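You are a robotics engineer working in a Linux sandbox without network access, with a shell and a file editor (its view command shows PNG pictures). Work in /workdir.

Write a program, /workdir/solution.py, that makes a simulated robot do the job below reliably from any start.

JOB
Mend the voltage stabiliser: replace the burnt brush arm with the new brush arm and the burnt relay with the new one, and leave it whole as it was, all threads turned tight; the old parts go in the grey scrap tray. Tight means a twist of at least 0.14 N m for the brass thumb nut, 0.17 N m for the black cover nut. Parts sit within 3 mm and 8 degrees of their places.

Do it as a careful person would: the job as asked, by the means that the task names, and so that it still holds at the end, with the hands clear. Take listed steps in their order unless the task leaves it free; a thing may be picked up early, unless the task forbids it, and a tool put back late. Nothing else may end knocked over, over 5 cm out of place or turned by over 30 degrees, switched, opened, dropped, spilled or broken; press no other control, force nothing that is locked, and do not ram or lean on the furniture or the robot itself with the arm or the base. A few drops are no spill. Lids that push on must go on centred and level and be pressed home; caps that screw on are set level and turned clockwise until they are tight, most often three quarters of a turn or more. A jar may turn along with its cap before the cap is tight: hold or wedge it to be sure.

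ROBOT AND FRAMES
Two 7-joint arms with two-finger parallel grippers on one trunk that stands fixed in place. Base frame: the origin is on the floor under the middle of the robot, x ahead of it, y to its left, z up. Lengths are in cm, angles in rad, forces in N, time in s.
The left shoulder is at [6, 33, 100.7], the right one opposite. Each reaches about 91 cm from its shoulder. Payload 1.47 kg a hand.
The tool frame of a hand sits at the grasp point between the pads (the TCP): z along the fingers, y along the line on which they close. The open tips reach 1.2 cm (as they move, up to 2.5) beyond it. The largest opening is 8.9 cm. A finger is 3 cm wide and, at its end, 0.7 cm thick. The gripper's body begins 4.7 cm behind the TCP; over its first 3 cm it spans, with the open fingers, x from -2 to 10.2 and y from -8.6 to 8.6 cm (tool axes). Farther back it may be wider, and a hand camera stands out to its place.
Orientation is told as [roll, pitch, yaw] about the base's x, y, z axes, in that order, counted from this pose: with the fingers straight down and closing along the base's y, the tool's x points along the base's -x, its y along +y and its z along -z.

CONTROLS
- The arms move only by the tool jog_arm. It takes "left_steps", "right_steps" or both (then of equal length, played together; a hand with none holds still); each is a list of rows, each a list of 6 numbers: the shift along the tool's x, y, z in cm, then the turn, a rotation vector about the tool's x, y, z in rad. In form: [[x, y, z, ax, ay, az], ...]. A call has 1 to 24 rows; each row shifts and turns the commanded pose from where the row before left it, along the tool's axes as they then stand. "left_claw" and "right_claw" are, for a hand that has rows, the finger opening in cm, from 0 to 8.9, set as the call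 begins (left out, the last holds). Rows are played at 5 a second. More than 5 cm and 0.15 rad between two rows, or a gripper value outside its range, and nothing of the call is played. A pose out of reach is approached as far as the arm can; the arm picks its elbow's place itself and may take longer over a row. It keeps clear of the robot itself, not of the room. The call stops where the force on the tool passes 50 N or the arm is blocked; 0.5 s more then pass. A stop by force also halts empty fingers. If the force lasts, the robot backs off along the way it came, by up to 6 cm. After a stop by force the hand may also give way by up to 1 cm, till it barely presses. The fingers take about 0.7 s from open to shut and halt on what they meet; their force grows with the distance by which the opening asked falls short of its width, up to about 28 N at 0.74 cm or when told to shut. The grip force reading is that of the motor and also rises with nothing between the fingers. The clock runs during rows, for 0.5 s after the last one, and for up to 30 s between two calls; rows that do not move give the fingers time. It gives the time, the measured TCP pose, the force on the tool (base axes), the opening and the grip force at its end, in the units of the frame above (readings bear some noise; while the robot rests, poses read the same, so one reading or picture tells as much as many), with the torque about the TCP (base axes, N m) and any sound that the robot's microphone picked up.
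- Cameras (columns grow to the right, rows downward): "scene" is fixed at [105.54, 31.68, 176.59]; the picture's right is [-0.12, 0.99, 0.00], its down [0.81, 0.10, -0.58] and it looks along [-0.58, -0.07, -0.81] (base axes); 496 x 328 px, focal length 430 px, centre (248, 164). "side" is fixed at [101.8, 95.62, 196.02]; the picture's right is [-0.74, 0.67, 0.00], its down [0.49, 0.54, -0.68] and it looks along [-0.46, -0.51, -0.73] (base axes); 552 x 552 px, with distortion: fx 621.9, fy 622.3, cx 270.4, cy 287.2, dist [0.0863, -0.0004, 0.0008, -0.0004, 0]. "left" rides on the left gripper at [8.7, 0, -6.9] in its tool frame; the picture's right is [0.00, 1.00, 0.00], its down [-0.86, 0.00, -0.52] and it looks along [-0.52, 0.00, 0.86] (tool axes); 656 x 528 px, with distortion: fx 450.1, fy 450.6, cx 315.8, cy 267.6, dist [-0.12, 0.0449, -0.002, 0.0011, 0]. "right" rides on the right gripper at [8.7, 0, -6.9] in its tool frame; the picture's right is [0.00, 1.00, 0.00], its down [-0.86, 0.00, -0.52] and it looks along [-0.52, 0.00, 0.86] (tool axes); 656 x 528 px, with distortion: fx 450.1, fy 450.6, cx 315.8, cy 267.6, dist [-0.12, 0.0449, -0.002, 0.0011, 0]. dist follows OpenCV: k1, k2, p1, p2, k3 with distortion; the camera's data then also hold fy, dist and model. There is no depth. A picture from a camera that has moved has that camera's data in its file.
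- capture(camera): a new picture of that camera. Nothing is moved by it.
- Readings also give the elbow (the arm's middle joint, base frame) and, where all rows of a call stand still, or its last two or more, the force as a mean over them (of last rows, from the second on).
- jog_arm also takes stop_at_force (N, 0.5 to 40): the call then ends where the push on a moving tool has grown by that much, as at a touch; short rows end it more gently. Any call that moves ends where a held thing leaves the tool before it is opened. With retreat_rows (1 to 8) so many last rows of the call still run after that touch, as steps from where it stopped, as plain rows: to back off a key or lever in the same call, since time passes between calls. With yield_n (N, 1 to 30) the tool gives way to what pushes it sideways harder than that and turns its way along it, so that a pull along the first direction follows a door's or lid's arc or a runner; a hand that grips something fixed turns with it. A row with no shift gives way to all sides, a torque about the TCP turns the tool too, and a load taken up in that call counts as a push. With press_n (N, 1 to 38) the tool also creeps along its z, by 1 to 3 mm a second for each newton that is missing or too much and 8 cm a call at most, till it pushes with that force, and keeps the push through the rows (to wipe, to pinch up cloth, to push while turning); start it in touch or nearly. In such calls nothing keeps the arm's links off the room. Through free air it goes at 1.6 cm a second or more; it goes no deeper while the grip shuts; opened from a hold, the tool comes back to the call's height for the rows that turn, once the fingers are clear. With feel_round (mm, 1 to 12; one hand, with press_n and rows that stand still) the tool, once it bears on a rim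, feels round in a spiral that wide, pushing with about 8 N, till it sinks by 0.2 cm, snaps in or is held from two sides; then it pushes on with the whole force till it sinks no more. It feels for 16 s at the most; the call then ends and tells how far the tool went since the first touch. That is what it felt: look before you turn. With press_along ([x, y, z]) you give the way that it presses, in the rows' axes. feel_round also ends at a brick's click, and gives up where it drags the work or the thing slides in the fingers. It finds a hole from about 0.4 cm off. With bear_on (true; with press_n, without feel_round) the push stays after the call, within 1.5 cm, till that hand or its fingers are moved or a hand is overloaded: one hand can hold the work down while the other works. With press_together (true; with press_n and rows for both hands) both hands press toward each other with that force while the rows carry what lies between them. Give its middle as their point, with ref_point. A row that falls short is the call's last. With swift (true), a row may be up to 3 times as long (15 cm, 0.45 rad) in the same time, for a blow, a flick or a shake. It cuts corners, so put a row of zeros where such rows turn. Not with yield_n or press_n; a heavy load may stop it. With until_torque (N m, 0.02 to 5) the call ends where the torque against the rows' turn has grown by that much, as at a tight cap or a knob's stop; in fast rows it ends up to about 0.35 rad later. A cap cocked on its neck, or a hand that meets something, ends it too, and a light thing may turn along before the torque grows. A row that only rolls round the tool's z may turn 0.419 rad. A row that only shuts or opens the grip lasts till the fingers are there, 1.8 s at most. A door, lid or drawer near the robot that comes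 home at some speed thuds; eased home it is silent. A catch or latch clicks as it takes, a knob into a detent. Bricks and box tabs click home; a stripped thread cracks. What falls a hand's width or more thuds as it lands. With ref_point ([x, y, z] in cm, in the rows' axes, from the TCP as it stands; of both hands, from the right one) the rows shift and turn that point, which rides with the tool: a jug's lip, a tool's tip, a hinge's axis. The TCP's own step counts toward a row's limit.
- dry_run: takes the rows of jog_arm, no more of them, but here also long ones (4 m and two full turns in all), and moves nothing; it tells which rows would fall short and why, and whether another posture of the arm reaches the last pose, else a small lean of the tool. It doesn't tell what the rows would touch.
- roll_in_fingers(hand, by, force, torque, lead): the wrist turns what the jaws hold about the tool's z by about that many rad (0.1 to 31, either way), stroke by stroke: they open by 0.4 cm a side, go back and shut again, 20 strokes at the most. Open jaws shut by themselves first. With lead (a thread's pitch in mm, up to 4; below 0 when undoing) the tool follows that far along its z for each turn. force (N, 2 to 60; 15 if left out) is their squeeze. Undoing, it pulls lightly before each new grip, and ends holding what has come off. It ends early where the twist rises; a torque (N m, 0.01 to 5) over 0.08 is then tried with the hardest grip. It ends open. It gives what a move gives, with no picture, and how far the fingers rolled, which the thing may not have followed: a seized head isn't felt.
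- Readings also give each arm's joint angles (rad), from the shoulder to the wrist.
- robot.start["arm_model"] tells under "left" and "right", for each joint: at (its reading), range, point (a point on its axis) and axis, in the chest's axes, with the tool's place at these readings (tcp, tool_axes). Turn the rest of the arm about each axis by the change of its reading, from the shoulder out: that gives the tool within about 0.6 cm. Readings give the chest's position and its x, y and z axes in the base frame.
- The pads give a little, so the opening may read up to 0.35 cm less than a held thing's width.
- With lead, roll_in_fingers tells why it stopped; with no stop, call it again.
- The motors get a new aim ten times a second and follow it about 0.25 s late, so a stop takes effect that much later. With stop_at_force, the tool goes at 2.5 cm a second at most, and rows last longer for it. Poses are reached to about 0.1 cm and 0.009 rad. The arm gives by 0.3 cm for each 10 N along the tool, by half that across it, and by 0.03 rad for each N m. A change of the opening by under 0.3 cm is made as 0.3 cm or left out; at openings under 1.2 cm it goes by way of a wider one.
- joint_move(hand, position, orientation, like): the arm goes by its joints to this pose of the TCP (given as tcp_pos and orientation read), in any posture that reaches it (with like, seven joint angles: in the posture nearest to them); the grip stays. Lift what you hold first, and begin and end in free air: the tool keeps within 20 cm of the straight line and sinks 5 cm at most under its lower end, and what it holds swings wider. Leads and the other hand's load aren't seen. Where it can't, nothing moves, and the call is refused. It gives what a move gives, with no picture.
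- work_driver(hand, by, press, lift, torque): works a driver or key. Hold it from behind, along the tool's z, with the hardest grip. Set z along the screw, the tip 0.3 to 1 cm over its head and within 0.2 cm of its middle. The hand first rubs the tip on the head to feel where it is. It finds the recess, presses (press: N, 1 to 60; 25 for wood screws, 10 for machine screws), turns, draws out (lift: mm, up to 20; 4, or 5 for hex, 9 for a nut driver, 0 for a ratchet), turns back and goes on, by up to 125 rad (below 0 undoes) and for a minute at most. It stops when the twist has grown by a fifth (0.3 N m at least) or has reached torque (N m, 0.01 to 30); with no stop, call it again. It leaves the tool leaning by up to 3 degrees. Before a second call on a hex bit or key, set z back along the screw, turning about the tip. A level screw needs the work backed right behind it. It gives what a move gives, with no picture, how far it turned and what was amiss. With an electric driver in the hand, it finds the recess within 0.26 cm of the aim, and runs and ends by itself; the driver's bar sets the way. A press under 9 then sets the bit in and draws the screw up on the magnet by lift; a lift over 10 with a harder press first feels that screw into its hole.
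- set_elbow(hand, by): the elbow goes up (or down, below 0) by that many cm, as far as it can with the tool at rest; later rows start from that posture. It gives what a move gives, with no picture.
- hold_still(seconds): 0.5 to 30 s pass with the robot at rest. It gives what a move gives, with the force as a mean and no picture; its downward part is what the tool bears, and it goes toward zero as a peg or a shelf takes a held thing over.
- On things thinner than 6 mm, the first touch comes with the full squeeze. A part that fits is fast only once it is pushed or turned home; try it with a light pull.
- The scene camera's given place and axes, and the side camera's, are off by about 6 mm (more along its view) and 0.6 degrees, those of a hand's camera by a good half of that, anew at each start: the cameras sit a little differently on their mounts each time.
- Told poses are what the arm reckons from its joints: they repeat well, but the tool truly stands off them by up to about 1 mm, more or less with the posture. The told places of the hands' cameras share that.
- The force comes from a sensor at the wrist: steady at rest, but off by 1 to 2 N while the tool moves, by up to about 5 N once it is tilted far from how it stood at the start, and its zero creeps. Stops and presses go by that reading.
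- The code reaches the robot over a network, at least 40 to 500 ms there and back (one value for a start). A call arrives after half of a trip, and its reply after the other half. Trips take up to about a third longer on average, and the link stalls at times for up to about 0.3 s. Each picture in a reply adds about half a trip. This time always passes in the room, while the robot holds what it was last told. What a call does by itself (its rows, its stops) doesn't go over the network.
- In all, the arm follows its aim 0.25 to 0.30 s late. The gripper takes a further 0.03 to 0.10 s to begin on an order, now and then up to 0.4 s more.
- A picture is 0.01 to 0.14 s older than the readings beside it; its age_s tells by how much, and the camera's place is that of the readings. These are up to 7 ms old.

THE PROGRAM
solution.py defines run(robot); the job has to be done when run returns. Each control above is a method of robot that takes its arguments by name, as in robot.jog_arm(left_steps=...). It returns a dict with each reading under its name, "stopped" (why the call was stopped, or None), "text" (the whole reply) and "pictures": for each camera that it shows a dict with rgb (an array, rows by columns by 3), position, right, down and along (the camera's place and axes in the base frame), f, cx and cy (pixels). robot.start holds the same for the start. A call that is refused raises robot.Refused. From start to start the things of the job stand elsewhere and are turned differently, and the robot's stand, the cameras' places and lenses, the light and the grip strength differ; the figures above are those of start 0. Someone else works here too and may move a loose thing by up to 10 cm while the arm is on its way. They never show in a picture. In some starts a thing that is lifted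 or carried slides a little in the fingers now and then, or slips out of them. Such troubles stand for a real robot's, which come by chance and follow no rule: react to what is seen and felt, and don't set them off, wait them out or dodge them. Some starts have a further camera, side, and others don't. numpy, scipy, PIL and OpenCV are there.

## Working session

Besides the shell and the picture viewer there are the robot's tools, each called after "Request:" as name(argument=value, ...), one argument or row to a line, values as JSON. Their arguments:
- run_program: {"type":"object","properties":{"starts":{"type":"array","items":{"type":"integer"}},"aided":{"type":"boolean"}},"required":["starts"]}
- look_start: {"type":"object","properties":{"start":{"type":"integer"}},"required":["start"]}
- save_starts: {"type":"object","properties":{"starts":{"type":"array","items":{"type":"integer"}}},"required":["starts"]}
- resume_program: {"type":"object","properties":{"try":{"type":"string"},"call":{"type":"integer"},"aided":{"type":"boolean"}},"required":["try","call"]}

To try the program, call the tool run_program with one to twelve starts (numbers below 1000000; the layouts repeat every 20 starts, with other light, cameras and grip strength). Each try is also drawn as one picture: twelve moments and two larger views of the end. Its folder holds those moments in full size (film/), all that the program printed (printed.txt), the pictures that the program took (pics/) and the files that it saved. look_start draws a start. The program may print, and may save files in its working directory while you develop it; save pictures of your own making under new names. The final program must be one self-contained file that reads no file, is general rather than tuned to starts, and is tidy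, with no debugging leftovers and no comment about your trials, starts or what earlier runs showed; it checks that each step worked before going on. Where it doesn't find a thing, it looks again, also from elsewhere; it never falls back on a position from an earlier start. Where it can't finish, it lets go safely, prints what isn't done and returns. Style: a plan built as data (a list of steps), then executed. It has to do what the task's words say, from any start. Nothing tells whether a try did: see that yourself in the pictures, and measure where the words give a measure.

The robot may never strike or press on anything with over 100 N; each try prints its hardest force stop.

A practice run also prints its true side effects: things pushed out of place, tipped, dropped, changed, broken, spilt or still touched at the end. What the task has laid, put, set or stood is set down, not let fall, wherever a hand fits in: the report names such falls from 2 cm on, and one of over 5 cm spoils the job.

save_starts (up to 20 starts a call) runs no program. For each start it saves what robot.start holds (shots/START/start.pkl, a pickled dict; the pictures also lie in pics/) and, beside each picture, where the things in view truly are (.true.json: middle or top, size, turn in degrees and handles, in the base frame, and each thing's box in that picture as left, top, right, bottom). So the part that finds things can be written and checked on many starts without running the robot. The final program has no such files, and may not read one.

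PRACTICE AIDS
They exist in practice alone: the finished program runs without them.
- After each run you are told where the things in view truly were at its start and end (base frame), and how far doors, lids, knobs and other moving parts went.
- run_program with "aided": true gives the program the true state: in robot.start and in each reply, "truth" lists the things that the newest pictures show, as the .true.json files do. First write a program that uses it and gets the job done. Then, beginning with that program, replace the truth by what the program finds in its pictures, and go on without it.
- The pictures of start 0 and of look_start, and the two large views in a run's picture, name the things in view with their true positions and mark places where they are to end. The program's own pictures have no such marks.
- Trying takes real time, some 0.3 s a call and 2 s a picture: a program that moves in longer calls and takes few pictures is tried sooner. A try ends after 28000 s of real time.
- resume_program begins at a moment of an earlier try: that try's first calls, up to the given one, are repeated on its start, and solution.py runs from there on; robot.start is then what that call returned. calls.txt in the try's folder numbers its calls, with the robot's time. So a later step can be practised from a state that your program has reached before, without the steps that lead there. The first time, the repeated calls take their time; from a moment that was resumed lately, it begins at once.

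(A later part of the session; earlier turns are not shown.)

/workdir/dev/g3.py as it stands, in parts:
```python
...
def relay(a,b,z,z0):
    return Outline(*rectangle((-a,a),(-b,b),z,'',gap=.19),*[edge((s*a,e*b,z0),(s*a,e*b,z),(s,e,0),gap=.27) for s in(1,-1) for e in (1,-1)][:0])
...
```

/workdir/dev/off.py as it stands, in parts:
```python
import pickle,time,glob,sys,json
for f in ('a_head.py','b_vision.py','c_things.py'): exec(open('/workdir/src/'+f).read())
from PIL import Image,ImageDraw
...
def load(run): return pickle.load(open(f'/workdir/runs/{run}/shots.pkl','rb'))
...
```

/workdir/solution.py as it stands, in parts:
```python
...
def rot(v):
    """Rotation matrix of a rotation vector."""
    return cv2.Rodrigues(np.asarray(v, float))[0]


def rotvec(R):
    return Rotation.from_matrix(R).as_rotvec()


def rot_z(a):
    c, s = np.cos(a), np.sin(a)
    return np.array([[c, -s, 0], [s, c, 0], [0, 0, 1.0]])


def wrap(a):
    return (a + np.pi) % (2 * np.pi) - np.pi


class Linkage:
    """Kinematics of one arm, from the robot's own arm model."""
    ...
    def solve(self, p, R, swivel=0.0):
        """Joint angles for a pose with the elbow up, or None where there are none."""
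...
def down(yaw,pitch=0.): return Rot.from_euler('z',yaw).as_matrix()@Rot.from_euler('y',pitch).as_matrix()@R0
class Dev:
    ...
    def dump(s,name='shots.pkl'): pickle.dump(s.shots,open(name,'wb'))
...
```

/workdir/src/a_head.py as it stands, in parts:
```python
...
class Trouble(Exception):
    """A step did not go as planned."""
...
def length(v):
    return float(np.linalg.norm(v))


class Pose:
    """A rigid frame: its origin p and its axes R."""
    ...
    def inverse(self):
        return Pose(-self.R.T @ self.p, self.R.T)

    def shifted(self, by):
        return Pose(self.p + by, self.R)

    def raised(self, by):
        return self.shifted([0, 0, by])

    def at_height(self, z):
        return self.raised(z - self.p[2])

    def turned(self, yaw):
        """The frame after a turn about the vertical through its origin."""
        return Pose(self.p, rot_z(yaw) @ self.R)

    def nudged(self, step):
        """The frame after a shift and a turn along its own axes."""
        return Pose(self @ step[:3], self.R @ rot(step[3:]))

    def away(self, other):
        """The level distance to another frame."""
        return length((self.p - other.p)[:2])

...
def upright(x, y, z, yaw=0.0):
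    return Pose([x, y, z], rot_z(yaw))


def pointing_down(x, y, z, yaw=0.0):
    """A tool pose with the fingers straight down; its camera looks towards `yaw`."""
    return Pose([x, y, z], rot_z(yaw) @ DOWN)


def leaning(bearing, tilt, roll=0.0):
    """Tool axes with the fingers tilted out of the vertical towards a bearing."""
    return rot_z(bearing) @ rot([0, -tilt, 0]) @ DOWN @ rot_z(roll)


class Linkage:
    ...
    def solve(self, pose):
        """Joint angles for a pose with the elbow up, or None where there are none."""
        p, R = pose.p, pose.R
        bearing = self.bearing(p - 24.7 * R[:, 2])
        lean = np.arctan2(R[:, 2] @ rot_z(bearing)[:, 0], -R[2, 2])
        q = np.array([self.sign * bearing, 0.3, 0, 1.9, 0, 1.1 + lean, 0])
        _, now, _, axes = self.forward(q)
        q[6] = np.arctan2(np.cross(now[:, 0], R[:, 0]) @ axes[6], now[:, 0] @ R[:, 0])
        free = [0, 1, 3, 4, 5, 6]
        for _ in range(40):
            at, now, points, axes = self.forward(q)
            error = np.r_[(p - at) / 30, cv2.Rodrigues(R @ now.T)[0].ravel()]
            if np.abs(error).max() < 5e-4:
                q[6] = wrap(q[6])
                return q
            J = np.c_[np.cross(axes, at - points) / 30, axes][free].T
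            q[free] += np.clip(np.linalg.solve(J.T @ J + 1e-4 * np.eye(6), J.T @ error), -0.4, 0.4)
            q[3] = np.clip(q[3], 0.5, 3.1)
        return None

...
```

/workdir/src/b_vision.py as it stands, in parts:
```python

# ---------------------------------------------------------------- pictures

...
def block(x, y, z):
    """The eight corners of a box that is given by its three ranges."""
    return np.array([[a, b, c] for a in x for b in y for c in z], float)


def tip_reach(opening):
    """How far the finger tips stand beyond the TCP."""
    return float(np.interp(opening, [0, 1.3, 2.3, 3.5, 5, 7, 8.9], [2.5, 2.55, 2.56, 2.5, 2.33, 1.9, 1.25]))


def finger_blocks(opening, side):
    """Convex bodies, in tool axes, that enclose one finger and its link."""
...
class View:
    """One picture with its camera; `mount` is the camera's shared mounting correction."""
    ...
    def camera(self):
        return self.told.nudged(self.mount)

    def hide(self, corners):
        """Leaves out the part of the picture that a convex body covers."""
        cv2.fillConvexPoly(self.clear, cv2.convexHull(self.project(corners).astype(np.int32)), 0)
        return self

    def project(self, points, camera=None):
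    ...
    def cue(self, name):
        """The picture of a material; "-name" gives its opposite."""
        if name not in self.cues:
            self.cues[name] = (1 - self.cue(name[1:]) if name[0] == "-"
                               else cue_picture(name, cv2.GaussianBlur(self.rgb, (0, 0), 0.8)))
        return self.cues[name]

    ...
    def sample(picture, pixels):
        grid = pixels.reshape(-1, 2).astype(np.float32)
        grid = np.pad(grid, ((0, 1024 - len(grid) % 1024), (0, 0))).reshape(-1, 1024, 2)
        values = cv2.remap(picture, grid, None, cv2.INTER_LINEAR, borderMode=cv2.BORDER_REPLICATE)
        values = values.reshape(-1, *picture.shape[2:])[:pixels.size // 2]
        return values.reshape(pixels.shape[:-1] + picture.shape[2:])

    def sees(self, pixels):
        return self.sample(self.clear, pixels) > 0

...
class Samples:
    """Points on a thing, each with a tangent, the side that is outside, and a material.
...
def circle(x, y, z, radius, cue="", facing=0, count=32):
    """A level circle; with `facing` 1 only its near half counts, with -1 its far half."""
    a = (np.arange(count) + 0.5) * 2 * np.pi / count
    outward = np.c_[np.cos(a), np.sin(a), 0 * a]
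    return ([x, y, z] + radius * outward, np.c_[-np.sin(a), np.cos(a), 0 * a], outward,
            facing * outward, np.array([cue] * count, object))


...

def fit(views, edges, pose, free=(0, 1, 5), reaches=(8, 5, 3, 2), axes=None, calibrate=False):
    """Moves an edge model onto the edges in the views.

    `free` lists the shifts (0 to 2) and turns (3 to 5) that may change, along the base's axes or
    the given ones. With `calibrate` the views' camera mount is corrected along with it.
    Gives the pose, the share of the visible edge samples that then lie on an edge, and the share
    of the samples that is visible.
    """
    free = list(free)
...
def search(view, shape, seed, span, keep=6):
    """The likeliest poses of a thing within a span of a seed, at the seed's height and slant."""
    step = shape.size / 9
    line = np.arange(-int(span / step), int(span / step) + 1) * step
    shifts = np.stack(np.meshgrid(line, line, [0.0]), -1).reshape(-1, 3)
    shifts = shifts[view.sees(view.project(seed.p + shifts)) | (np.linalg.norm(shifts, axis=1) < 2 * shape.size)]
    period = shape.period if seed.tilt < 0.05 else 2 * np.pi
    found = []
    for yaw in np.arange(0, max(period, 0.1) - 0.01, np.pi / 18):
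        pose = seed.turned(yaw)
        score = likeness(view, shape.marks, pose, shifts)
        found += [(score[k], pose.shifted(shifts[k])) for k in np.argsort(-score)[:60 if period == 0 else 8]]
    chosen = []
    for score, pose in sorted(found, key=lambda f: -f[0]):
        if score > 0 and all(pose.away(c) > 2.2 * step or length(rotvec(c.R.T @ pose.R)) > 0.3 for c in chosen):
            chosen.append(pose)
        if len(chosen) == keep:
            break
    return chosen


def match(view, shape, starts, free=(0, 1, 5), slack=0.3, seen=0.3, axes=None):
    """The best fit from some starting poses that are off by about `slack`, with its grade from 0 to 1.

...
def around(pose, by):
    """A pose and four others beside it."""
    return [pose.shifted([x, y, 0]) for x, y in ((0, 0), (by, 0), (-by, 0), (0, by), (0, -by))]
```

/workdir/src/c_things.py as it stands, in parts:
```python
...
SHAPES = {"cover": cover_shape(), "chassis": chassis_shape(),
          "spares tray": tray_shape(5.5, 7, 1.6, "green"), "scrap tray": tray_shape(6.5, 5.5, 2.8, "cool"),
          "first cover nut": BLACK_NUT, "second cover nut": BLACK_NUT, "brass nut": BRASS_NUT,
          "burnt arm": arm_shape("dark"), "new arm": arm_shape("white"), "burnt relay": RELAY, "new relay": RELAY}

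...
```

```bash
cd /workdir/src
python - <<'E'
s=open('b_vision.py').read()
s=s.replace('''        if len(chosen) == keep:
            break
    return chosen
''','''        if len(chosen) == keep:
            break
    if period > np.pi:
        middle = shape.corners.mean(0)
        chosen += [pose.turned(np.pi).shifted(2 * (pose.R @ middle) * [1, 1, 0]) for pose in chosen[:3]]
    return chosen
''')
open('b_vision.py','w').write(s)
E
cat > d_hand.py <<'E'


# ---------------------------------------------------------------- a hand

STILL = [0.0] * 6
ARM_SPAN = 71.0  # from the shoulder to the wrist, with the elbow still bent
STROKE = 2.6  # how far the wrist rolls to either side


class Hand:
    """One arm with its gripper and its camera."""

    def __init__(self, robot, side):
        self.robot, self.side = robot, side
        self.linkage = Linkage(robot.start["arm_model"][side], np.array(robot.start["chest position"]))
        self.mount = np.zeros(6)
        self.read(robot.start)
        self.lens = self.pose.inverse() @ View(robot.start["pictures"][side]).told

    def read(self, reply):
        own = {key[len(self.side) + 1:]: value for key, value in reply.items() if key.startswith(self.side + "_")}
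        self.pose = Pose(own["tcp_pos"], Rotation.from_euler("xyz", own["orientation"]).as_matrix() @ DOWN)
        self.force = np.array(own.get("mean force", own["contact_force"]))
        self.torque = np.array(own["wrist_torque"])
        self.opening = own["width"]
        self.twist = self.linkage.sign * own["joint angles"][6]
        return reply.get("stopped")

    def view(self):
        """A new picture, with the hand's own fingers left out."""
        view = View(self.robot.capture(camera=self.side)["pictures"][self.side], self.mount)
        view.tool = view.told @ self.lens.inverse()
        for side in (-1, 1):
            for corners in finger_blocks(self.opening, side):
                view.hide(view.tool @ corners)
        return view

    def overreach(self, pose):
        """By how much a pose lies beyond the arm's comfortable reach."""
        return length(pose @ [0, 0, -24.7] - self.linkage.shoulder) - ARM_SPAN

    def within_reach(self, pose):
        """The pose, drawn towards the shoulder as far as it has to be."""
        inward = -0.25 * rot_z(self.linkage.bearing(pose.p))[:, 0]
        for _ in range(200):
            if self.overreach(pose) > 0:
                pose = pose.shifted(inward)
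        return pose

    def twist_at(self, pose):
        """How far the wrist is rolled, clockwise, at a pose whose fingers point about down."""
        return wrap(self.linkage.bearing(pose.p) - np.arctan2(pose.R[0, 1] * -1, pose.R[1, 1]) + np.pi)

    def down_at(self, p, twist=0.0):
        """The pose with the fingers straight down and the wrist rolled by `twist`."""
        return pointing_down(*p, self.linkage.bearing(p) + np.pi - twist)

    def jog(self, rows, claw=None, **options):
        """Plays rows, and tells why they were stopped, if they were."""
        if claw is not None:
            options[self.side + "_claw"] = float(claw)
        rows = np.asarray(rows, float).tolist()
        for first in range(0, len(rows), 24):
            stopped = self.read(self.robot.jog_arm(**{self.side + "_steps": rows[first:first + 24]}, **options))
            if stopped:
                return stopped
        return None

    def rows_to(self, goal, pace, spin=0.0):
        """Rows along a straight line; of the ways to roll there, the one nearest to `spin`."""
        start = self.pose
        change = start.R.T @ goal.R
        roll = np.arctan2(change[1, 0] - change[0, 1], change[0, 0] + change[1, 1])
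        roll = spin + wrap(roll - spin)
        swing = rotvec(change @ rot_z(-roll))
        count = int(max(length(goal.p - start.p) / pace, np.hypot(roll, length(swing)) / 0.145)) + 1
        way = [Pose(start.p + s * (goal.p - start.p), start.R @ rot(s * swing) @ rot_z(s * roll))
               for s in np.linspace(0, 1, count + 1)]
        steps = [a.inverse() @ b for a, b in zip(way, way[1:])]
        return [np.r_[step.p, rotvec(step.R)] for step in steps]

    def move(self, goal, claw=None, pace=3.0, spin=0.0):
        """Goes straight to a pose through free air."""
        stopped = self.jog(self.rows_to(goal, pace, spin) + [STILL], claw)
        if stopped or length(goal.p - self.pose.p) > 1.5:
            raise Trouble(f"the {self.side} hand did not get through ({stopped or 'out of reach'})")

    def cross(self, goal, claw=None):
        """Like move, with the wrist rolling the way for which it has room."""
        swing = wrap(self.linkage.bearing(goal.p) - self.linkage.bearing(self.pose.p))
        self.move(goal, claw, spin=self.twist_at(goal) - self.twist - swing)

    def swing(self, goal):
        """Goes to a pose by the joints, ending with the elbow up."""
        joints = self.linkage.solve(goal)
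        if joints is None:
            raise Trouble(f"the {self.side} hand cannot reach its place")
        orientation = Rotation.from_matrix(goal.R @ DOWN).as_euler("xyz")
        stopped = self.read(self.robot.joint_move(hand=self.side, position=goal.p.tolist(),
                                                  orientation=orientation.tolist(), like=joints.tolist()))
        if stopped:
            raise Trouble(f"the {self.side} hand did not get through ({stopped})")

    def feel(self, goal, force=3.0, pace=0.15):
        """Goes straight towards a pose until it touches something, and tells whether it did."""
        return self.jog(self.rows_to(goal, pace), stop_at_force=force) is not None

    def settle(self, goal, tolerance=0.03):
        """Works off what is left of the way to a pose."""
        for gain in (0.9, 0.7, 0.6, 0.5, 0.5):
            step = self.pose.inverse() @ goal
            turn = rotvec(step.R)
            if length(step.p[:2]) < tolerance and abs(step.p[2]) < 2 * tolerance and length(turn) < 0.004:
                return
            self.jog([gain * np.r_[step.p, turn]])

    def claw(self, opening):
        self.jog([STILL], opening)

    def roll(self, angle, lead=0.0, pace=0.415, then=(), **options):
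        """Rolls clockwise about the fingers' axis, advancing by `lead` for each turn."""
        count = int(abs(angle) / pace) + 1
        return self.jog([[0, 0, lead * angle / count / (2 * np.pi), 0, 0, angle / count]] * count + list(then), **options)

    def weigh(self):
        """The upward force on the tool at rest."""
        self.jog([STILL] * 3)
        return self.force[2]
E
cat > e_job.py <<'E'


# ---------------------------------------------------------------- the job

BENCH_GUESS = 76.0
CARRY = 18.0  # the height over the bench at which the tool passes above everything
GOOD = 0.5  # the grade from which a fit is believed
TIGHT = 0.27  # N m


class Job:
    """What is known of the bench, and the steps that work on it."""

    def __init__(self, robot):
        self.robot = robot
        self.left, self.right = Hand(robot, "left"), Hand(robot, "right")
        self.bench = BENCH_GUESS
        self.at = {}  # where each thing was last seen
        self.home = {}  # where the things that get pulled closer have to return to
        self.seats = dict(SEATS)
        self.held, self.grasp = None, None  # the part in the left hand, and its pose in the tool's frame
        self.grid = np.stack(np.meshgrid(np.arange(15.0, 95), np.arange(-60.0, 110), indexing="ij"), -1)
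        self.bare = None  # the cells of the grid where the bench is bare

    # ---- finding things

    def sight(self, name, view, span=0.0, free=(0, 1, 5)):
        """Fits a thing in a view, at or within a span of where it was last seen."""
        shape, last = SHAPES[name], self.at[name]
        pose, grade = match(view, shape, around(last, 0.25), free)
        if grade < 0.75 and span:
            twins = [p for other, p in self.at.items() if other not in (name, self.held) and SHAPES[other] is shape]
            starts = [s for s in search(view, shape, last, span) if all(s.away(p) > 1.5 for p in twins)]
            pose, grade = max((pose, grade), match(view, shape, starts, free, shape.size / 6, 0.6), key=lambda m: m[1])
        if grade < GOOD:
            return False
        turn = wrap(pose.yaw - last.yaw, shape.period) if shape.period else 0
        self.at[name] = pose.turned(last.yaw + turn - pose.yaw)
        return True

    def look(self):
        """A picture of the left camera, with the part in the hand left out."""
        view = self.left.view()
        return view.hide(view.tool @ self.grasp @ SHAPES[self.held].corners) if self.held else view

    def find(self, name, pose, claw=None):
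        """Looks for a thing from above a pose, and then from elsewhere."""
        self.travel(pose, claw)
        if self.sight(name, self.look(), 12):
            return
        for twist in (0.0, 2.1, -2.1):
            self.travel(self.left.down_at(self.at[name].p, twist), None if self.held else 8.9, CARRY + 9)
            if self.sight(name, self.look(), 16):
                self.travel(pose.shifted(self.at[name].p - pose.p), claw)
                self.sight(name, self.look(), 2)
                return
        raise Trouble(f"the {name} is not to be seen")

    def seat(self, name):
        bearer, place = self.seats[name]
        return self.at[bearer] @ place

    def survey(self):
        """Finds the stabiliser, the trays, the new parts and the bare bench."""
        height = BENCH_GUESS + 30
        self.right.swing(pointing_down(44, -20, height))
        views = [self.right.view()]
        self.right.cross(self.right_rest())
        self.left.swing(pointing_down(44, 58, height, -0.3))
        views.append(self.left.view())
        for y in (30, 6):
            self.left.cross(pointing_down(48, y, height, 0.9 if y > 20 else 0.4))
            views.append(self.left.view())
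        views.append(View(self.robot.capture(camera="scene")["pictures"]["scene"]))
        for name in ("cover", "spares tray", "scrap tray"):
            self.discover(name, views, upright(55, 10, BENCH_GUESS), 55)
        self.map_bench(views)

    def discover(self, name, views, seed, span):
        shape = SHAPES[name]
        pose, grade = max((match(view, shape, search(view, shape, seed, span), (0, 1, 2, 5), shape.size / 6, 0.9)
                           for view in views), key=lambda m: m[1])
        if grade < GOOD:
            raise Trouble(f"the {name} is not to be seen")
        self.at[name] = pose.at_height(seed.p[2])

    def map_bench(self, views):
        cells = np.dstack([self.grid, np.full(self.grid.shape[:2], self.bench)])
        wood, votes = 0.0, 0.0
        for view in views:
            pixels = view.project(cells)
            seen = view.sees(pixels) & ((cells - view.camera.p) @ view.camera.R[:, 2] > 5)
            wood = wood + seen * view.sample(cv2.GaussianBlur(view.cue("wood"), (0, 0), 2), pixels)
            votes = votes + seen
        self.bare = cv2.medianBlur((wood > 0.4 * np.maximum(votes, 1)).astype(np.uint8), 5) > 0

    def right_rest(self):
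        return pointing_down(28, -52, self.bench + 30, 1.2)

    def calibrate(self):
        """Feels for the height of the cover, and corrects the left camera's mount by views of it."""
        hand, cover = self.left, self.at["cover"]
        self.travel(hand.down_at(cover.p), 8.9, CARRY + 5)
        if not self.sight("cover", self.look(), 12, (0, 1, 2, 5)):
            raise Trouble("the cover is not to be seen")
        cover = self.at["cover"]
        spot = min((cover @ pointing_down(-s * 2.5, s * 3.6, COVER_TOP + tip_reach(0)) for s in (1, -1)), key=hand.overreach)
        spot = min(spot, spot.turned(np.pi), key=lambda p: abs(hand.twist_at(p)))
        self.travel(spot, 0)
        hand.move(spot.raised(2))
        if not hand.feel(spot.raised(-2), 3, 0.2):
            raise Trouble("the cover is not to be felt")
        touched = hand.pose
        hand.move(touched.raised(0.6))
        free = hand.weigh()
        hand.feel(touched.raised(-0.4), 3, 0.06)
        self.bench = hand.pose.p[2] - tip_reach(0) - COVER_TOP
        for name, pose in self.at.items():
            self.at[name] = pose.at_height(self.bench)
        along, views = rot_z(hand.linkage.bearing(cover.p)), []
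        for shift, twist in (((0, 0), -2.3), ((0, 0), -0.8), ((0, 0), 0.8), ((0, 0), 2.3), ((-6, 6), 1.2), ((-6, -6), -1.2)):
            self.travel(hand.down_at(cover.p + along @ [*shift, 0], twist), 8.9, CARRY + 3)
            views.append(hand.view())
        nuts = [piece for s in (1, -1) for piece in (circle(7 * s, 4 * s, 10.6, 1.17, "-red", -1), circle(7 * s, 4 * s, 10.6, 0.27, count=12))]
        edges = Samples(*SHAPES["cover"].edges.pieces, *nuts)
        pose, share, _ = fit(views, edges, self.at["cover"], reaches=(24, 16, 10, 6, 4, 3, 2), calibrate=True)
        if share < 0.6 or length(hand.mount[:3]) > 1.5:
            hand.mount[:] = 0
            raise Trouble("the camera's views of the cover do not agree")
        self.at["cover"] = pose

    def find_spares(self):
        """Finds the new parts in their tray."""
        hand = self.left
        self.find("spares tray", hand.down_at(self.at["spares tray"].p), 8.9)
        tray, views = self.at["spares tray"], []
        for twist in (0.6, -2.0):
            self.travel(hand.down_at(tray.p, twist))
            views.append(self.look())
        self.discover("new arm", views, tray.raised(1.4), 7)
        self.discover("new relay", views, tray.raised(1.7), 7)
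        if np.cos(self.at["new relay"].yaw - self.at["new arm"].yaw) < 0:
            self.at["new relay"] = self.at["new relay"].turned(np.pi)

    # ---- moving the left hand

    def travel(self, pose, claw=None, height=CARRY):
        """Rises clear of everything, and goes to above a pose."""
        hand = self.left
        if self.held == "cover":
            height = CARRY + 5.5
        clear = self.bench + min(height, CARRY + 5.5 * (self.held == "cover"))
        if hand.pose.p[2] < clear - 0.5:
            hand.move(hand.within_reach(hand.pose.at_height(clear)), pace=2.0)
        goal = hand.within_reach(pose.at_height(self.bench + height))
        if length(goal.p - hand.pose.p) > 0.3 or length(rotvec(goal.R.T @ hand.pose.R)) > 0.02:
            hand.cross(goal, claw)
        elif claw is not None and abs(claw - hand.opening) > 0.3:
            hand.claw(claw)

    def grip_for(self, name, twist=0.0):
        """The tool's pose in a part's frame that leaves the wrist the most room."""
        hand, grip, part = self.left, GRIPS[name].pose, self.at[name]
        if SHAPES[name].period == 0:
            return part.inverse() @ hand.down_at(part @ grip.p, twist)
        if name == "burnt relay":
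            return grip
        places = [part] + [self.seat(name)] * (self.seats[name][0] in self.at)
        return min(grip, grip.turned(np.pi), key=lambda g: max(abs(hand.twist_at(place @ g)) for place in places))

    def reach_for(self, name, twist=0.0):
        """Brings the open fingers down around a part."""
        hand, opening = self.left, GRIPS[name].opening
        self.find(name, self.at[name] @ self.grip_for(name, twist), 6.0)
        grip = self.grip_for(name, twist)
        hand.cross((self.at[name] @ grip).raised(2.8), opening)
        if not self.sight(name, self.look()) or hand.pose.away(self.at[name] @ grip) > 1:
            raise Trouble(f"the {name} is no longer where it was")
        goal = self.at[name] @ grip
        if hand.feel(goal, 6, 0.5):
            raise Trouble(f"the fingers met something on their way to the {name}")
        hand.settle(goal)

    def close_on(self, name):
        hand = self.left
        hand.claw(0)
        if abs(hand.opening - GRIPS[name].width) > 0.3:
            hand.claw(GRIPS[name].opening)
            raise Trouble(f"the fingers did not close on the {name}")

    def take(self, name):
        """Grips a part, unless it is in the hand already."""
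        if self.held == name:
            return
        self.reach_for(name)
        self.close_on(name)
        view = self.left.view()
        self.sight(name, view)
        self.held, self.grasp = name, view.tool.inverse() @ self.at[name]

    def in_hand(self, view):
        """Measures how the part sits in the fingers."""
        shape = SHAPES[self.held]
        free = range(6) if self.held == "cover" else (0, 1, 2, 4)
        start = view.tool @ self.grasp
        pose, grade = match(view, shape, [start], free, 0.3, 0.3, view.tool.R)
        if grade >= GOOD:
            return view.tool.inverse() @ pose
        return None

    def let_go(self):
        hand, name = self.left, self.held
        self.at[name] = hand.pose @ self.grasp
        hand.claw(GRIPS[name].opening)
        self.held = None

    def lower(self, goal):
        """Sets the part in the hand down on what lies under it, near a pose of the tool."""
        hand = self.left
        hand.move(goal.raised(2.5), pace=2.0)
        if not hand.feel(goal.raised(0.5), 5, 0.4) and not hand.feel(goal.raised(-1.5)):
            raise Trouble(f"the {self.held} found nothing to rest on")

    # ---- the steps

    def free_spot(self, radius, height):
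        """The bare place nearest to the stabiliser's left side that has room all round."""
        bare = self.bare.astype(np.uint8)
        for name, pose in self.at.items():
            if name != self.held:
                corners = (pose @ SHAPES[name].corners)[:, :2] - self.grid[0, 0]
                cv2.fillConvexPoly(bare, cv2.convexHull(corners[:, ::-1].round().astype(np.int32)), 0)
        room = cv2.distanceTransform(np.pad(bare, 1), cv2.DIST_L2, 5)[1:-1, 1:-1]
        box = self.at.get("chassis", self.at["cover"])
        spots_ = [np.r_[p, self.bench] for p in self.grid[room >= radius]]
        spots_ = [p for p in spots_ if length((p - box.p)[:2]) > 19 and length(p[:2] - self.left.linkage.shoulder[:2]) > 34
                  and self.left.overreach(pointing_down(*p).raised(height)) < -3]
        if not spots_:
            raise Trouble("there is no free place on the bench")
        return min(spots_, key=lambda p: length(p - box.p - [0, 15, 0]))

    def unscrew(self, name):
        """Turns a nut off its stud, and keeps hold of it."""
        hand, (bearer, _) = self.left, self.seats[name]
        if name not in self.at:
            self.at[name] = self.seat(name)
        self.reach_for(name, STROKE)
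        for _ in range(14):
            hand.roll(STROKE - hand.twist, then=[STILL] * 2)
            rest = hand.force[2]
            self.close_on(name)
            hand.roll(-STROKE - hand.twist, PITCH, then=[[0, 0, -0.2, 0, 0, 0]] + [STILL] * 3)
            if hand.force[2] - rest > -1.8:
                hand.jog([[0, 0, -0.3, 0, 0, 0]] + [STILL] * 3)
                if hand.force[2] - rest > -2.5:
                    self.held, self.grasp = name, (hand.pose.inverse() @ hand.pose.nudged([0, 0, GRIPS[name].pose.p[2], np.pi, 0, 0]))
                    return
                hand.jog([[0, 0, 0.3, 0, 0, 0]])
            hand.jog([[0, 0, 0.2, 0, 0, 0]])
            hand.claw(GRIPS[name].opening)
        raise Trouble(f"the {name} does not come off")

    def park(self, name):
        """Sets a part down on a free place of the bench."""
        hand = self.left
        if name == "cover" and "chassis" not in self.at:
            self.at["chassis"] = self.at["cover"]
        self.take(name)
        shape = SHAPES[name]
        place = self.free_spot(13 if name == "cover" else 6, CARRY + 5.5)
        if name == "cover":
            goal = Pose(place, self.at[name].R).raised(-shape.corners[0, 2]) @ self.grasp.inverse()
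            hand.move(hand.pose.raised(10.8), pace=0.8)
        else:
            goal = hand.down_at(place + [0, 0, self.grasp.p[2]])
        self.travel(goal)
        self.lower(goal)
        self.let_go()
        self.at[name] = upright(*self.at[name].p[:2], self.bench - shape.corners[0, 2], self.at[name].yaw)

    def inspect(self):
        """Finds which way round the open chassis stands, and where its parts sit."""
        hand, chassis = self.left, self.at["chassis"]
        self.travel(hand.down_at(chassis.p), 8.9, CARRY + 3)
        view = self.look()
        pose, grade = match(view, SHAPES["chassis"], around(chassis, 0.25) + around(chassis.turned(np.pi), 0.25))
        if grade < GOOD:
            raise Trouble("the open chassis is not to be seen")
        self.at["chassis"] = pose
        if np.cos(pose.yaw - chassis.yaw) < 0:
            self.seats["cover"] = ("chassis", upright(0, 0, 0, np.pi))
        for name in ("brass nut", "burnt arm", "burnt relay"):
            self.at[name] = self.seat(name)
            self.sight(name, view)

    def scrap(self, name):
        """Lays a burnt part in the scrap tray."""
        hand = self.left
        self.take(name)
        hand.move(hand.pose.raised(2.5), pace=0.5)

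        def over_tray():
            bearing = hand.linkage.bearing(self.at["scrap tray"].p)
            place = self.at["scrap tray"].p + rot_z(bearing) @ [0, 2.2 if name == "burnt arm" else -1.6, 0.4]
            for tilt in np.radians([0, 15, 25, 35, 45, 55, 62]):
                R = leaning(bearing, tilt) @ rot_z(np.pi)
                part = np.r_[self.grasp @ SHAPES[name].corners, block((-1.5, 1.5), (0,), (2.55,))] @ R.T
                goal = Pose(place - [*(R @ self.grasp @ SHAPES[name].corners.mean(0) if False else R @ (self.grasp @ SHAPES[name].corners.mean(0)))[:2], part[:, 2].min()], R)
                if hand.overreach(goal.raised(6)) < 0:
                    return goal
            raise Trouble("the scrap tray is out of reach")

        self.find("scrap tray", over_tray())
        goal = over_tray()
        hand.move(goal.raised(6))
        self.lower(goal)
        self.let_go()
        hand.move(hand.pose.raised(6))

    def present(self, name, gap):
        """Brings a part to a gap above its seat; gives the tool's pose with the part seated."""
        hand, (bearer, _) = self.left, self.seats[name]
        self.take(name)
        hand.move(hand.pose.raised(1.5), pace=0.5)
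        if SHAPES[name].period == 0:
            self.find(bearer, hand.down_at(self.seat(name).p, -STROKE))
            goal = hand.down_at(self.seat(name).p, -STROKE)
            goal = goal.shifted(-(goal.R @ self.grasp.p))
        else:
            self.find(bearer, self.seat(name) @ self.grasp.inverse())
            goal = self.seat(name) @ self.grasp.inverse()
        hand.move(goal.raised(gap + 1.0), pace=2.0)
        view = hand.view()
        now = self.in_hand(view)
        before = self.seat(name).p
        self.sight(bearer, view.hide(view.tool @ self.grasp @ SHAPES[name].corners))
        goal = goal.shifted(self.seat(name).p - before)
        hand.move(goal.raised(gap), pace=0.5)
        hand.settle(goal.raised(gap))
        return goal

    def screw_on(self, name):
        hand = self.left
        goal = self.present(name, 1.6)
        hand.feel(goal, 3, 0.1)
        print(name, "touch at", hand.pose.p - goal.p, hand.weigh())
        hand.view()
        for k in range(12):
            height = hand.pose.p[2] - goal.p[2]
            if k == 0:
                stopped = hand.roll(STROKE - hand.twist, PITCH, press_n=4)
                hand.jog([[0, 0, -0.3, 0, 0, 0]] + [STILL] * 3)
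                print("   pull", hand.force, hand.pose.p[2] - goal.p[2])
                hand.jog([[0, 0, 0.2, 0, 0, 0]] + [STILL] * 3)
            elif k < 5:
                stopped = hand.roll(STROKE - hand.twist, PITCH, until_torque=0.1)
            else:
                stopped = hand.roll(STROKE - hand.twist, PITCH, 0.22, until_torque=0.08)
            print("  ", k, round(hand.pose.p[2] - goal.p[2], 2), hand.force, hand.torque, round(hand.twist, 2), stopped)
            if stopped:
                break
            hand.claw(GRIPS[name].opening)
            hand.roll(-STROKE - hand.twist)
            self.close_on(name)
        for k in range(8):
            hand.jog([STILL] * 2)
            print("   tq", round(hand.twist, 3), hand.torque, hand.force)
            if abs(hand.torque[2]) > TIGHT:
                break
            hand.roll(0.06)
        self.let_go()
        self.at[name] = self.seat(name)

    def fit_arm(self):
        hand, name = self.left, "new arm"
        goal = self.present(name, 2.6)
        hand.view()
        hand.feel(goal.raised(-0.3), 3, 0.1)
        print("arm touch at", hand.pose.p - goal.p, hand.weigh(), hand.force)
        hand.view()
        self.let_go()
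        self.at[name] = self.seat(name)

    def hold_chassis(self):
        """Rests the right hand's finger tips on the front wall, beside the relay."""
        hand, chassis, poses = self.right, self.at["chassis"], []
        for bearing, worth in ((-50, 1.0), (-130, 1.0), (-35, 0.5), (-22, 0.3)):
            for tilt in np.radians([60, 68, 52]):
                R = leaning(chassis.yaw + np.radians(bearing) + np.pi, tilt, np.pi / 2 * (1 if bearing > -90 else -1))
                lowest = min((R @ [0, y, tip_reach(0)] for y in (-0.6, 0.6)), key=lambda p: p[2])
                pose = Pose(chassis @ [6.9, -5.85, WALL_TOP] - lowest, R)
                ease = min(hand.linkage.ease(pose), hand.linkage.ease(pose.raised(9)))
                poses.append((worth * min(ease, 0.6), pose))
        ease, pose = max(poses, key=lambda p: p[0])
        self.travel(self.left.down_at(self.at["brass nut"].p))
        hand.claw(0)
        hand.swing(pose.raised(9))
        hand.move(pose.raised(1.2), pace=2.0)
        hand.settle(pose.raised(1.2), 0.08)
        rest = hand.weigh()
        if not hand.feel(pose.raised(-1), 4):
            raise Trouble("the right hand missed the chassis")
        print("hold touch", hand.pose.p - pose.p, hand.weigh() - rest)
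        for _ in range(4):
            missing = 16 - (hand.weigh() - rest)
            print("   hold", hand.force, hand.pose.p - pose.p)
            if missing < 3:
                break
            hand.jog([np.r_[hand.pose.R.T @ [0, 0, -0.015 * missing], 0, 0, 0]])

    def pull_relay(self):
        hand, name = self.left, "burnt relay"
        self.reach_for(name)
        rest = hand.weigh()
        self.close_on(name)
        view = hand.view()
        self.held, self.grasp = name, view.tool.inverse() @ self.at[name]
        z = hand.pose.p[2]
        for k in range(14):
            hand.jog([[0, 0, -0.1, 0, 0, 0]] * 2 + [STILL] * 2)
            print("   pull", round(hand.pose.p[2] - z, 2), hand.force[2] - rest, self.right.weigh() if k % 3 == 2 else "")
            if k > 5 and hand.force[2] - rest > -2:
                break
        hand.view()

    def release_chassis(self):
        hand = self.right
        self.travel(self.left.pose)
        hand.move(hand.pose.raised(9), pace=1.5)
        hand.swing(self.right_rest())

    def fit_relay(self):
        hand, name = self.left, "new relay"
        goal = self.present(name, 1.3)
        hand.view()
        rest = hand.weigh()
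        hand.feel(goal.raised(-0.3), 3, 0.1)
        for k in range(12):
            print("   relay", hand.pose.p - goal.p, hand.weigh() - rest)
            if hand.force[2] - rest > 36:
                break
            hand.jog([[0, 0, 0.15, 0, 0, 0]])
        hand.view()
        self.let_go()
        self.at[name] = self.seat(name)
        hand.move(hand.pose.raised(3))
        self.sight(name, self.look(), 0, (0, 1, 2, 5))

    def fit_cover(self):
        hand, name = self.left, "cover"
        self.find("chassis", hand.down_at(self.at["chassis"].p), 8.9)
        self.take(name)
        goal = self.seat(name) @ self.grasp.inverse()
        self.travel(goal)
        now = self.in_hand(hand.view())
        hand.move(goal.raised(8.5), pace=1.0)
        hand.settle(goal.raised(8.5))
        hand.feel(goal.raised(2), 5, 0.25)
        print("cover", hand.pose.p - goal.p, hand.weigh(), hand.force)
        hand.feel(goal.raised(-0.5), 5, 0.12)
        print("cover", hand.pose.p - goal.p, hand.weigh(), hand.force)
        self.let_go()
        self.travel(hand.pose, 8.9)
        self.sight(name, self.look())

    def withdraw(self):
        self.travel(self.left.down_at(self.left.linkage.shoulder + [35, 15, 0]), 8.9, CARRY + 10)


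PLAN = [
    ("survey",),
    ("calibrate",),
    ("find_spares",),
    ("unscrew", "first cover nut"), ("park", "first cover nut"),
    ("unscrew", "second cover nut"), ("park", "second cover nut"),
    ("park", "cover"),
    ("inspect",),
    ("unscrew", "brass nut"), ("park", "brass nut"),
    ("scrap", "burnt arm"),
    ("fit_arm",),
    ("screw_on", "brass nut"),
    ("hold_chassis",), ("pull_relay",), ("release_chassis",),
    ("scrap", "burnt relay"),
    ("fit_relay",),
    ("fit_cover",),
    ("screw_on", "first cover nut"),
    ("screw_on", "second cover nut"),
    ("withdraw",),
]


def run(robot):
    job = Job(robot)
    for step, *names in PLAN:
        try:
            getattr(job, step)(*names)
        except (Trouble, robot.Refused) as trouble:
            print("Not done:", step, *names, trouble)
            return
E
cat > /workdir/dev/spy.py <<'E'


# ================= development wrapper
import pickle as _pk, base64 as _b64, sys as _sys, types as _types, time as _time, traceback as _tb
np.set_printoptions(precision=2, suppress=True, linewidth=200)
_mod = _types.ModuleType("solmod"); _sys.modules["solmod"] = _mod
for _c in (Pose, Linkage, Hand, Job, Samples):
    _c.__module__ = "solmod"; _c.__qualname__ = _c.__name__; setattr(_mod, _c.__name__, _c)
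_L = open("log.txt", "w", buffering=1)
_S = dict(n=0, t=0, truth={}, job=None, views=[])
def _sp(p): return "None" if p is None else f"({p.p[0]:.2f},{p.p[1]:.2f},{p.p[2]:.2f} y{np.degrees(p.yaw):.1f} t{np.degrees(p.tilt):.1f})"
def _log(*a): print(*a, file=_L)
class _Spy:
    def __init__(s, robot): s.r = robot; s.start = robot.start; s.Refused = robot.Refused
    def __getattr__(s, name):
        f = getattr(s.r, name)
        def call(**kw):
            try: rep = f(**kw)
            except s.r.Refused as e:
                _log(f"  #{_S['n']} {name} REFUSED {e}"); raise
            _S["n"] += 1; _S["t"] = rep.get("time", _S["t"])
            h = kw.get("hand") or ("right" if "right_steps" in kw else "left")
            a = {k.replace(h + "_", ""): (f"{len(v)}:{np.round(np.sum(v, 0), 2).tolist()}".replace(" ", "").replace("0.0,", "0,").replace("-0,", "0,") if k.endswith("steps") else v) for k, v in kw.items() if k not in ("like", "orientation", "position", "hand")}
            out = ""
            if h + "_tcp_pos" in rep:
                g = lambda k: str(rep.get(h + "_" + k)).replace(" ", "")
                out = f"{h[0]} p{g('tcp_pos')} F{g('mean force') if h + '_mean force' in rep else g('contact_force')} Tz{rep[h + '_wrist_torque'][2]} w{g('width')} q3,7={rep[h + '_joint angles'][2]},{rep[h + '_joint angles'][6]}"
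            extra = " | ".join(l for l in rep.get("text", "").split("\n") if l and not l.startswith(("left_", "right_", "chest", "time"))) if name != "capture" else ""
            _log(f"  #{_S['n']} t{_S['t']} {name} {' '.join(f'{k}={v}' for k, v in a.items())} -> {out} {'STOP' if rep.get('stopped') else ''} {extra[:260]}")
            if name == "capture":
                pic = rep["pictures"][kw["camera"]]; job = _S["job"]
                hand = getattr(job, kw["camera"], None)
                _S["views"].append(dict(n=_S["n"], cam=kw["camera"], pic={k: v for k, v in pic.items() if k != "rgb"}, opening=hand and hand.opening, mount=hand and hand.mount.copy(),
                    lens=hand and (hand.lens.p, hand.lens.R), at={k: (p.p, p.R) for k, p in job.at.items()}, held=job.held, grasp=job.grasp and (job.grasp.p, job.grasp.R), truth=rep.get("truth")))
                for t in rep.get("truth") or []:
                    if "centre" in t and t["name"].split()[-1] in ("nut", "arm", "relay", "cover", "stabiliser", "tray"):
                        key = t["name"]; val = (*t["centre"], t["yaw"], t["tilt"]); old = _S["truth"].setdefault(key, [])
                        if val not in old[-3:]: old.append(val); _log("       TRUE", key, *val)
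            return rep
        return call
_match = match
def match(view, shape, starts, *a, **k):
    pose, grade = _match(view, shape, starts, *a, **k)
    name = [n for n, s in SHAPES.items() if s is shape]
    _log(f"     match {name[0] if name else '?'} n{len(starts)} {_sp(starts[0]) if starts else ''} -> {_sp(pose)} g{grade:.2f}")
    return pose, grade
_print = print
def print(*a, **k):
    if k: return _print(*a, **k)
    _print("PRINT", *a, file=_L)
    if VERBOSE: _print(*a)
def _hook(job, index, step):
    _S["job"] = job
    _log(f"STEP {index} {step} call {_S['n']} t{_S['t']} bench {job.bench:.2f} mount {np.round(job.left.mount, 4).tolist()}")
    r = job.robot
    job.robot = job.left.robot = job.right.robot = None
    open(f"ck{index:02d}_{_S['n']}.pkl", "wb").write(_pk.dumps((index, _S["n"], job)))
    job.robot = job.left.robot = job.right.robot = r
    _pk.dump(_S["views"], open("views.pkl", "wb"))
def run(robot):
    spy = _Spy(robot); first = 0
    if CHECKPOINT:
        first, _S["n"], job = _pk.loads(_b64.b64decode(CHECKPOINT))
        job.robot = job.left.robot = job.right.robot = spy
        first = FIRST if FIRST is not None else first
    else:
        job = Job(spy)
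    try:
        for index, (step, *names) in list(enumerate(PLAN))[first:LAST]:
            _hook(job, index, (step, *names))
            getattr(job, step)(*names)
        _hook(job, index + 1, "end")
        if "extra" in globals(): extra(job)
    except Exception as e:
        _log(_tb.format_exc()); _print("FAILED", step, names, repr(e)[:200])
    _pk.dump(_S["views"], open("views.pkl", "wb"))
    spy.hold_still(seconds=0.5)
    _print("calls", _S["n"], "time", _S["t"])
E
cat > /workdir/dev/build.py <<'E'
import sys,glob,base64,argparse
a=argparse.ArgumentParser(); a.add_argument('--final',action='store_true'); a.add_argument('--ck'); a.add_argument('--first',type=int); a.add_argument('--last',type=int); a.add_argument('--extra'); a.add_argument('-v',action='store_true')
a=a.parse_args()
s=''.join(open(f).read() for f in sorted(glob.glob('/workdir/src/?_*.py')))
if not a.final:
    ck=''
    if a.ck:
        run,i=a.ck.split(':'); f=glob.glob(f'/workdir/runs/{run}*/ck{int(i):02d}_*.pkl')[0]; ck=base64.b64encode(open(f,'rb').read()).decode(); print(f)
    s+=f'\nCHECKPOINT={ck!r}\nFIRST={a.first}\nLAST={a.last}\nVERBOSE={a.v}\n'+open('/workdir/dev/spy.py').read()
    if a.extra: s+=open(a.extra).read()
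compile(s,'solution.py','exec')
open('/workdir/solution.py','w').write(s)
E
cd /workdir/dev; python build.py --last 9; python - <<'E'
import pickle,types
exec(open('/workdir/solution.py').read().split('CHECKPOINT=')[0])
st=pickle.load(open('/workdir/shots/0/start.pkl','rb'))
j=Job(types.SimpleNamespace(start=st))
for h in (j.left,j.right):
    print(h.twist,h.twist_at(h.pose),h.lens.p)
    for tw in (-2,0,1):
        p=h.down_at([50,10,90],tw); print(tw,h.twist_at(p),h.linkage.sign*h.linkage.solve(p)[6])
    p=Pose([60,0,90],leaning(h.linkage.bearing([60,0]),0.6)@rot_z(np.pi)); print(p.R.round(2).T,h.twist_at(p),h.linkage.solve(p).round(2))
for p in (pointing_down(44,58,106,-0.3),pointing_down(48,30,106,0.9),pointing_down(48,6,106,0.4)): print(j.left.twist_at(p))
print(j.right.twist_at(pointing_down(44,-20,106)),j.right.twist_at(j.right_rest()))
E
```

```text
-1.923 -2.020369798119945 [ 8.63 -0.12 -6.9 ]
-2 -2.0 -2.000043230982355
0 0.0 6.295964314384506e-05
1 1.0 1.0000167529796484
[[ 0.7  -0.43  0.56]
 [-0.52 -0.85  0.  ]
 [ 0.48 -0.29 -0.83]] 0.0 [ 0.55  0.34  0.    2.08  0.    0.12 -0.  ]
-2.363 -2.39737167544975 [ 8.60390563  0.02281993 -6.91280603]
-2 -2.0 -1.9998339269577308
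0 0.0 0.00019402816167302106
1 1.0 1.0002141995026133
[[ 0.7   0.43  0.56]
 [ 0.52 -0.85  0.  ]
 [ 0.48  0.29 -0.83]] 0.0 [ 0.55  0.34  0.    2.08 -0.    0.12  0.  ]
-2.259687535449908
2.1702851888045025
2.170255173756166
-2.81196824616905 1.2292350554954643
```

```bash
cd /workdir/src; sed -i 's/1.1 + lean/1.1 - lean/' a_head.py; sed -i 's/self.right.swing(pointing_down(44, -20, height))/self.right.swing(pointing_down(44, -20, height, -0.3))/' e_job.py; cd ../dev; python build.py
```

```text
(no output)
```

Request:
run_program(
  starts=[0,1,2,3],
  aided=true,
)

```text
start 0: the program ran to its end; ended at 398 s after 173 calls; force stops 0; side effects: none; picture: runs/009_start0/film.png
truly, at the start (base frame, cm): voltage stabiliser middle [60.1, 28.0, 81.1], turned -65.0 degrees; new brush arm middle [63.4, 2.1, 77.6], turned -81.0 degrees; red steel cover middle [60.1, 28.0, 82.4], turned -65.0 degrees; new relay middle [69.3, 3.2, 78.9], turned -81.0 degrees; black cover nut middle [66.7, 23.3, 85.8], turned -65.0 degrees; black cover nut middle [53.5, 32.6, 85.8], turned -65.0 degrees; scrap top [64.7, -14.5, 76.4], turned -77.0 degrees; green spares tray middle [66.3, 2.7, 76.8], turned -81.0 degrees; grey scrap tray middle [64.7, -14.5, 77.4], turned -77.0 degrees
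truly, at the end (base frame, cm): voltage stabiliser middle [60.1, 28.0, 81.1], turned -65.0 degrees; new brush arm middle [63.4, 2.1, 77.6], turned -81.0 degrees; red steel cover middle [59.9, 62.0, 81.6], turned -65.0 degrees; new relay middle [69.3, 3.2, 78.9], turned -81.0 degrees; brass thumb nut middle [59.4, 30.5, 83.3], turned -65.0 degrees; black cover nut middle [67.1, 46.1, 76.8], turned -93.0 degrees; black cover nut middle [60.0, 47.1, 76.8], turned 13.0 degrees; burnt brush arm middle [60.0, 29.1, 81.8], turned -65.0 degrees; burnt relay middle [61.4, 23.3, 80.6], turned -65.0 degrees; scrap top [64.7, -14.5, 76.4], turned -77.0 degrees; green spares tray middle [66.3, 2.7, 76.8], turned -81.0 degrees; soldering iron cord middle [87.1, 38.5, 76.7]; large screwdriver middle [96.0, 43.5, 77.1], turned -15.0 degrees
truly, parts that move: nipper handle turns from 0 (shut) to 30 (open) degrees: 29.8 at the start, 29.8 to 29.8 on the way, 29.8 at the end
FAILED inspect [] Trouble('the open chassis is not to be seen')
calls 173 time 397.4

start 1: the program ran to its end; ended at 31 s after 13 calls; force stops 0; side effects: none; picture: runs/009_start1/film.png
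truly, at the start (base frame, cm): voltage stabiliser middle [62.2, 39.0, 81.1], turned -134.0 degrees; new brush arm middle [59.8, 5.3, 77.6], turned -90.0 degrees; red steel cover middle [62.2, 39.0, 82.4], turned -134.0 degrees; new relay middle [65.8, 5.5, 78.9], turned -90.0 degrees; black cover nut middle [60.2, 31.2, 85.8], turned -134.0 degrees; black cover nut middle [64.2, 46.8, 85.8], turned -134.0 degrees; scrap top [68.7, -13.1, 76.4], turned -114.0 degrees; green spares tray middle [62.8, 5.5, 76.8], turned -90.0 degrees; grey scrap tray middle [68.7, -13.1, 77.4], turned -114.0 degrees
truly, at the end (base frame, cm): voltage stabiliser middle [62.2, 39.0, 81.1], turned -134.0 degrees; new brush arm middle [59.8, 5.3, 77.6], turned -90.0 degrees; red steel cover middle [62.2, 39.0, 82.4], turned -134.0 degrees; new relay middle [65.8, 5.5, 78.9], turned -90.0 degrees; black cover nut middle [60.2, 31.2, 85.8], turned -134.0 degrees; black cover nut middle [64.2, 46.8, 85.8], turned -134.0 degrees; scrap top [68.7, -13.1, 76.4], turned -114.0 degrees; green spares tray middle [62.8, 5.5, 76.8], turned -90.0 degrees; grey scrap tray middle [68.7, -13.1, 77.4], turned -114.0 degrees
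FAILED survey [] Trouble('the scrap tray is not to be seen')
calls 13 time 30.8

start 2: the program ran to its end; ended at 36 s after 13 calls; force stops 0; side effects: none; picture: runs/009_start2/film.png
truly, at the start (base frame, cm): voltage stabiliser middle [51.7, 10.1, 81.1], turned -20.0 degrees; new brush arm middle [50.2, -11.5, 77.6], turned -83.0 degrees; red steel cover middle [51.7, 10.1, 82.4], turned -20.0 degrees; new relay middle [56.1, -10.7, 78.9], turned -83.0 degrees; black cover nut middle [59.7, 11.5, 85.8], turned -20.0 degrees; black cover nut middle [43.8, 8.7, 85.8], turned -20.0 degrees; scrap top [56.7, -27.1, 76.4], turned -97.0 degrees; green spares tray middle [53.1, -11.0, 76.8], turned -83.0 degrees; grey scrap tray middle [56.7, -27.1, 77.4], turned -97.0 degrees; large screwdriver middle [86.0, 28.5, 77.1], turned -15.0 degrees; soldering iron cord middle [77.1, 23.5, 76.7]
truly, at the end (base frame, cm): voltage stabiliser middle [51.7, 10.1, 81.1], turned -20.0 degrees; new brush arm middle [50.2, -11.5, 77.6], turned -83.0 degrees; red steel cover middle [51.7, 10.1, 82.4], turned -20.0 degrees; new relay middle [56.1, -10.7, 78.9], turned -83.0 degrees; black cover nut middle [59.7, 11.5, 85.8], turned -20.0 degrees; black cover nut middle [43.8, 8.7, 85.8], turned -20.0 degrees; scrap top [56.7, -27.1, 76.4], turned -97.0 degrees; green spares tray middle [53.1, -11.0, 76.8], turned -83.0 degrees; soldering iron cord middle [77.1, 23.5, 76.7]
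truly, parts that move: iron temperature wheel turns from -125 (shut) to 125 (open) degrees: 25 at the start, 25 to 25 on the way, 25 at the end
FAILED survey [] Trouble('the scrap tray is not to be seen')
calls 13 time 35.6

start 3: the program ran to its end; ended at 577 s after 308 calls; force stops 0; side effects: none; picture: runs/009_start3/film.png
truly, at the start (base frame, cm): voltage stabiliser middle [51.3, 30.6, 81.1], turned -104.0 degrees; new brush arm middle [51.3, -3.2, 77.6], turned -72.0 degrees; red steel cover middle [51.3, 30.6, 82.4], turned -104.0 degrees; new relay middle [57.0, -1.2, 78.9], turned -72.0 degrees; black cover nut middle [53.5, 22.9, 85.8], turned -104.0 degrees; black cover nut middle [49.1, 38.4, 85.8], turned -104.0 degrees; scrap top [59.5, -19.5, 76.4], turned -70.0 degrees; green spares tray middle [54.1, -2.1, 76.8], turned -72.0 degrees; grey scrap tray middle [59.5, -19.5, 77.4], turned -70.0 degrees; large screwdriver middle [86.0, 38.5, 77.1], turned -15.0 degrees; soldering iron cord middle [77.1, 33.5, 76.7]; iron temperature wheel middle [77.4, 64.6, 77.9], turned to 25.0 degrees (shut -125.0, open 125.0)
truly, at the end (base frame, cm): voltage stabiliser middle [51.3, 30.6, 81.1], turned -104.0 degrees; new brush arm middle [51.4, 30.4, 81.7], turned -113.0 degrees; red steel cover middle [51.2, 64.8, 81.6], turned -104.0 degrees; new relay middle [57.0, -1.2, 78.9], turned -72.0 degrees; brass thumb nut middle [56.1, 40.1, 76.7], turned -147.0 degrees; black cover nut middle [44.1, 49.1, 76.8], turned -16.0 degrees; black cover nut middle [51.1, 50.0, 76.8], turned -15.0 degrees; burnt brush arm middle [61.4, -18.5, 77.0], turned 135.0 degrees; burnt relay middle [49.4, 26.2, 80.6], turned -104.0 degrees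; scrap top [59.5, -19.5, 76.4], turned -70.0 degrees; soldering iron cord middle [77.1, 33.5, 76.7]; large screwdriver middle [86.0, 38.5, 77.1], turned -15.0 degrees; wire nippers middle [85.8, 43.7, 76.7], turned 5.0 degrees; nipper handle middle [86.6, 39.0, 77.8], turned to 29.8 degrees (shut 0.0, open 30.0); green spares tray middle [54.1, -2.1, 76.8], turned -72.0 degrees; small screwdriver middle [88.3, 34.2, 76.7], turned -18.0 degrees
truly, parts that move: iron temperature wheel turns from -125 (shut) to 125 (open) degrees: 25 at the start, 25 to 25 on the way, 25 at the end; nipper handle turns from 0 (shut) to 30 (open) degrees: 29.8 at the start, 29.8 to 29.8 on the way, 29.8 at the end; tweezer leaf turns from 0 (shut) to 3 (open) degrees: 3.2 at the start, 3.2 to 3.2 on the way, 3.2 at the end
FAILED screw_on ['brass nut'] Trouble('the fingers did not close on the brass nut')
calls 308 time 576.9
```

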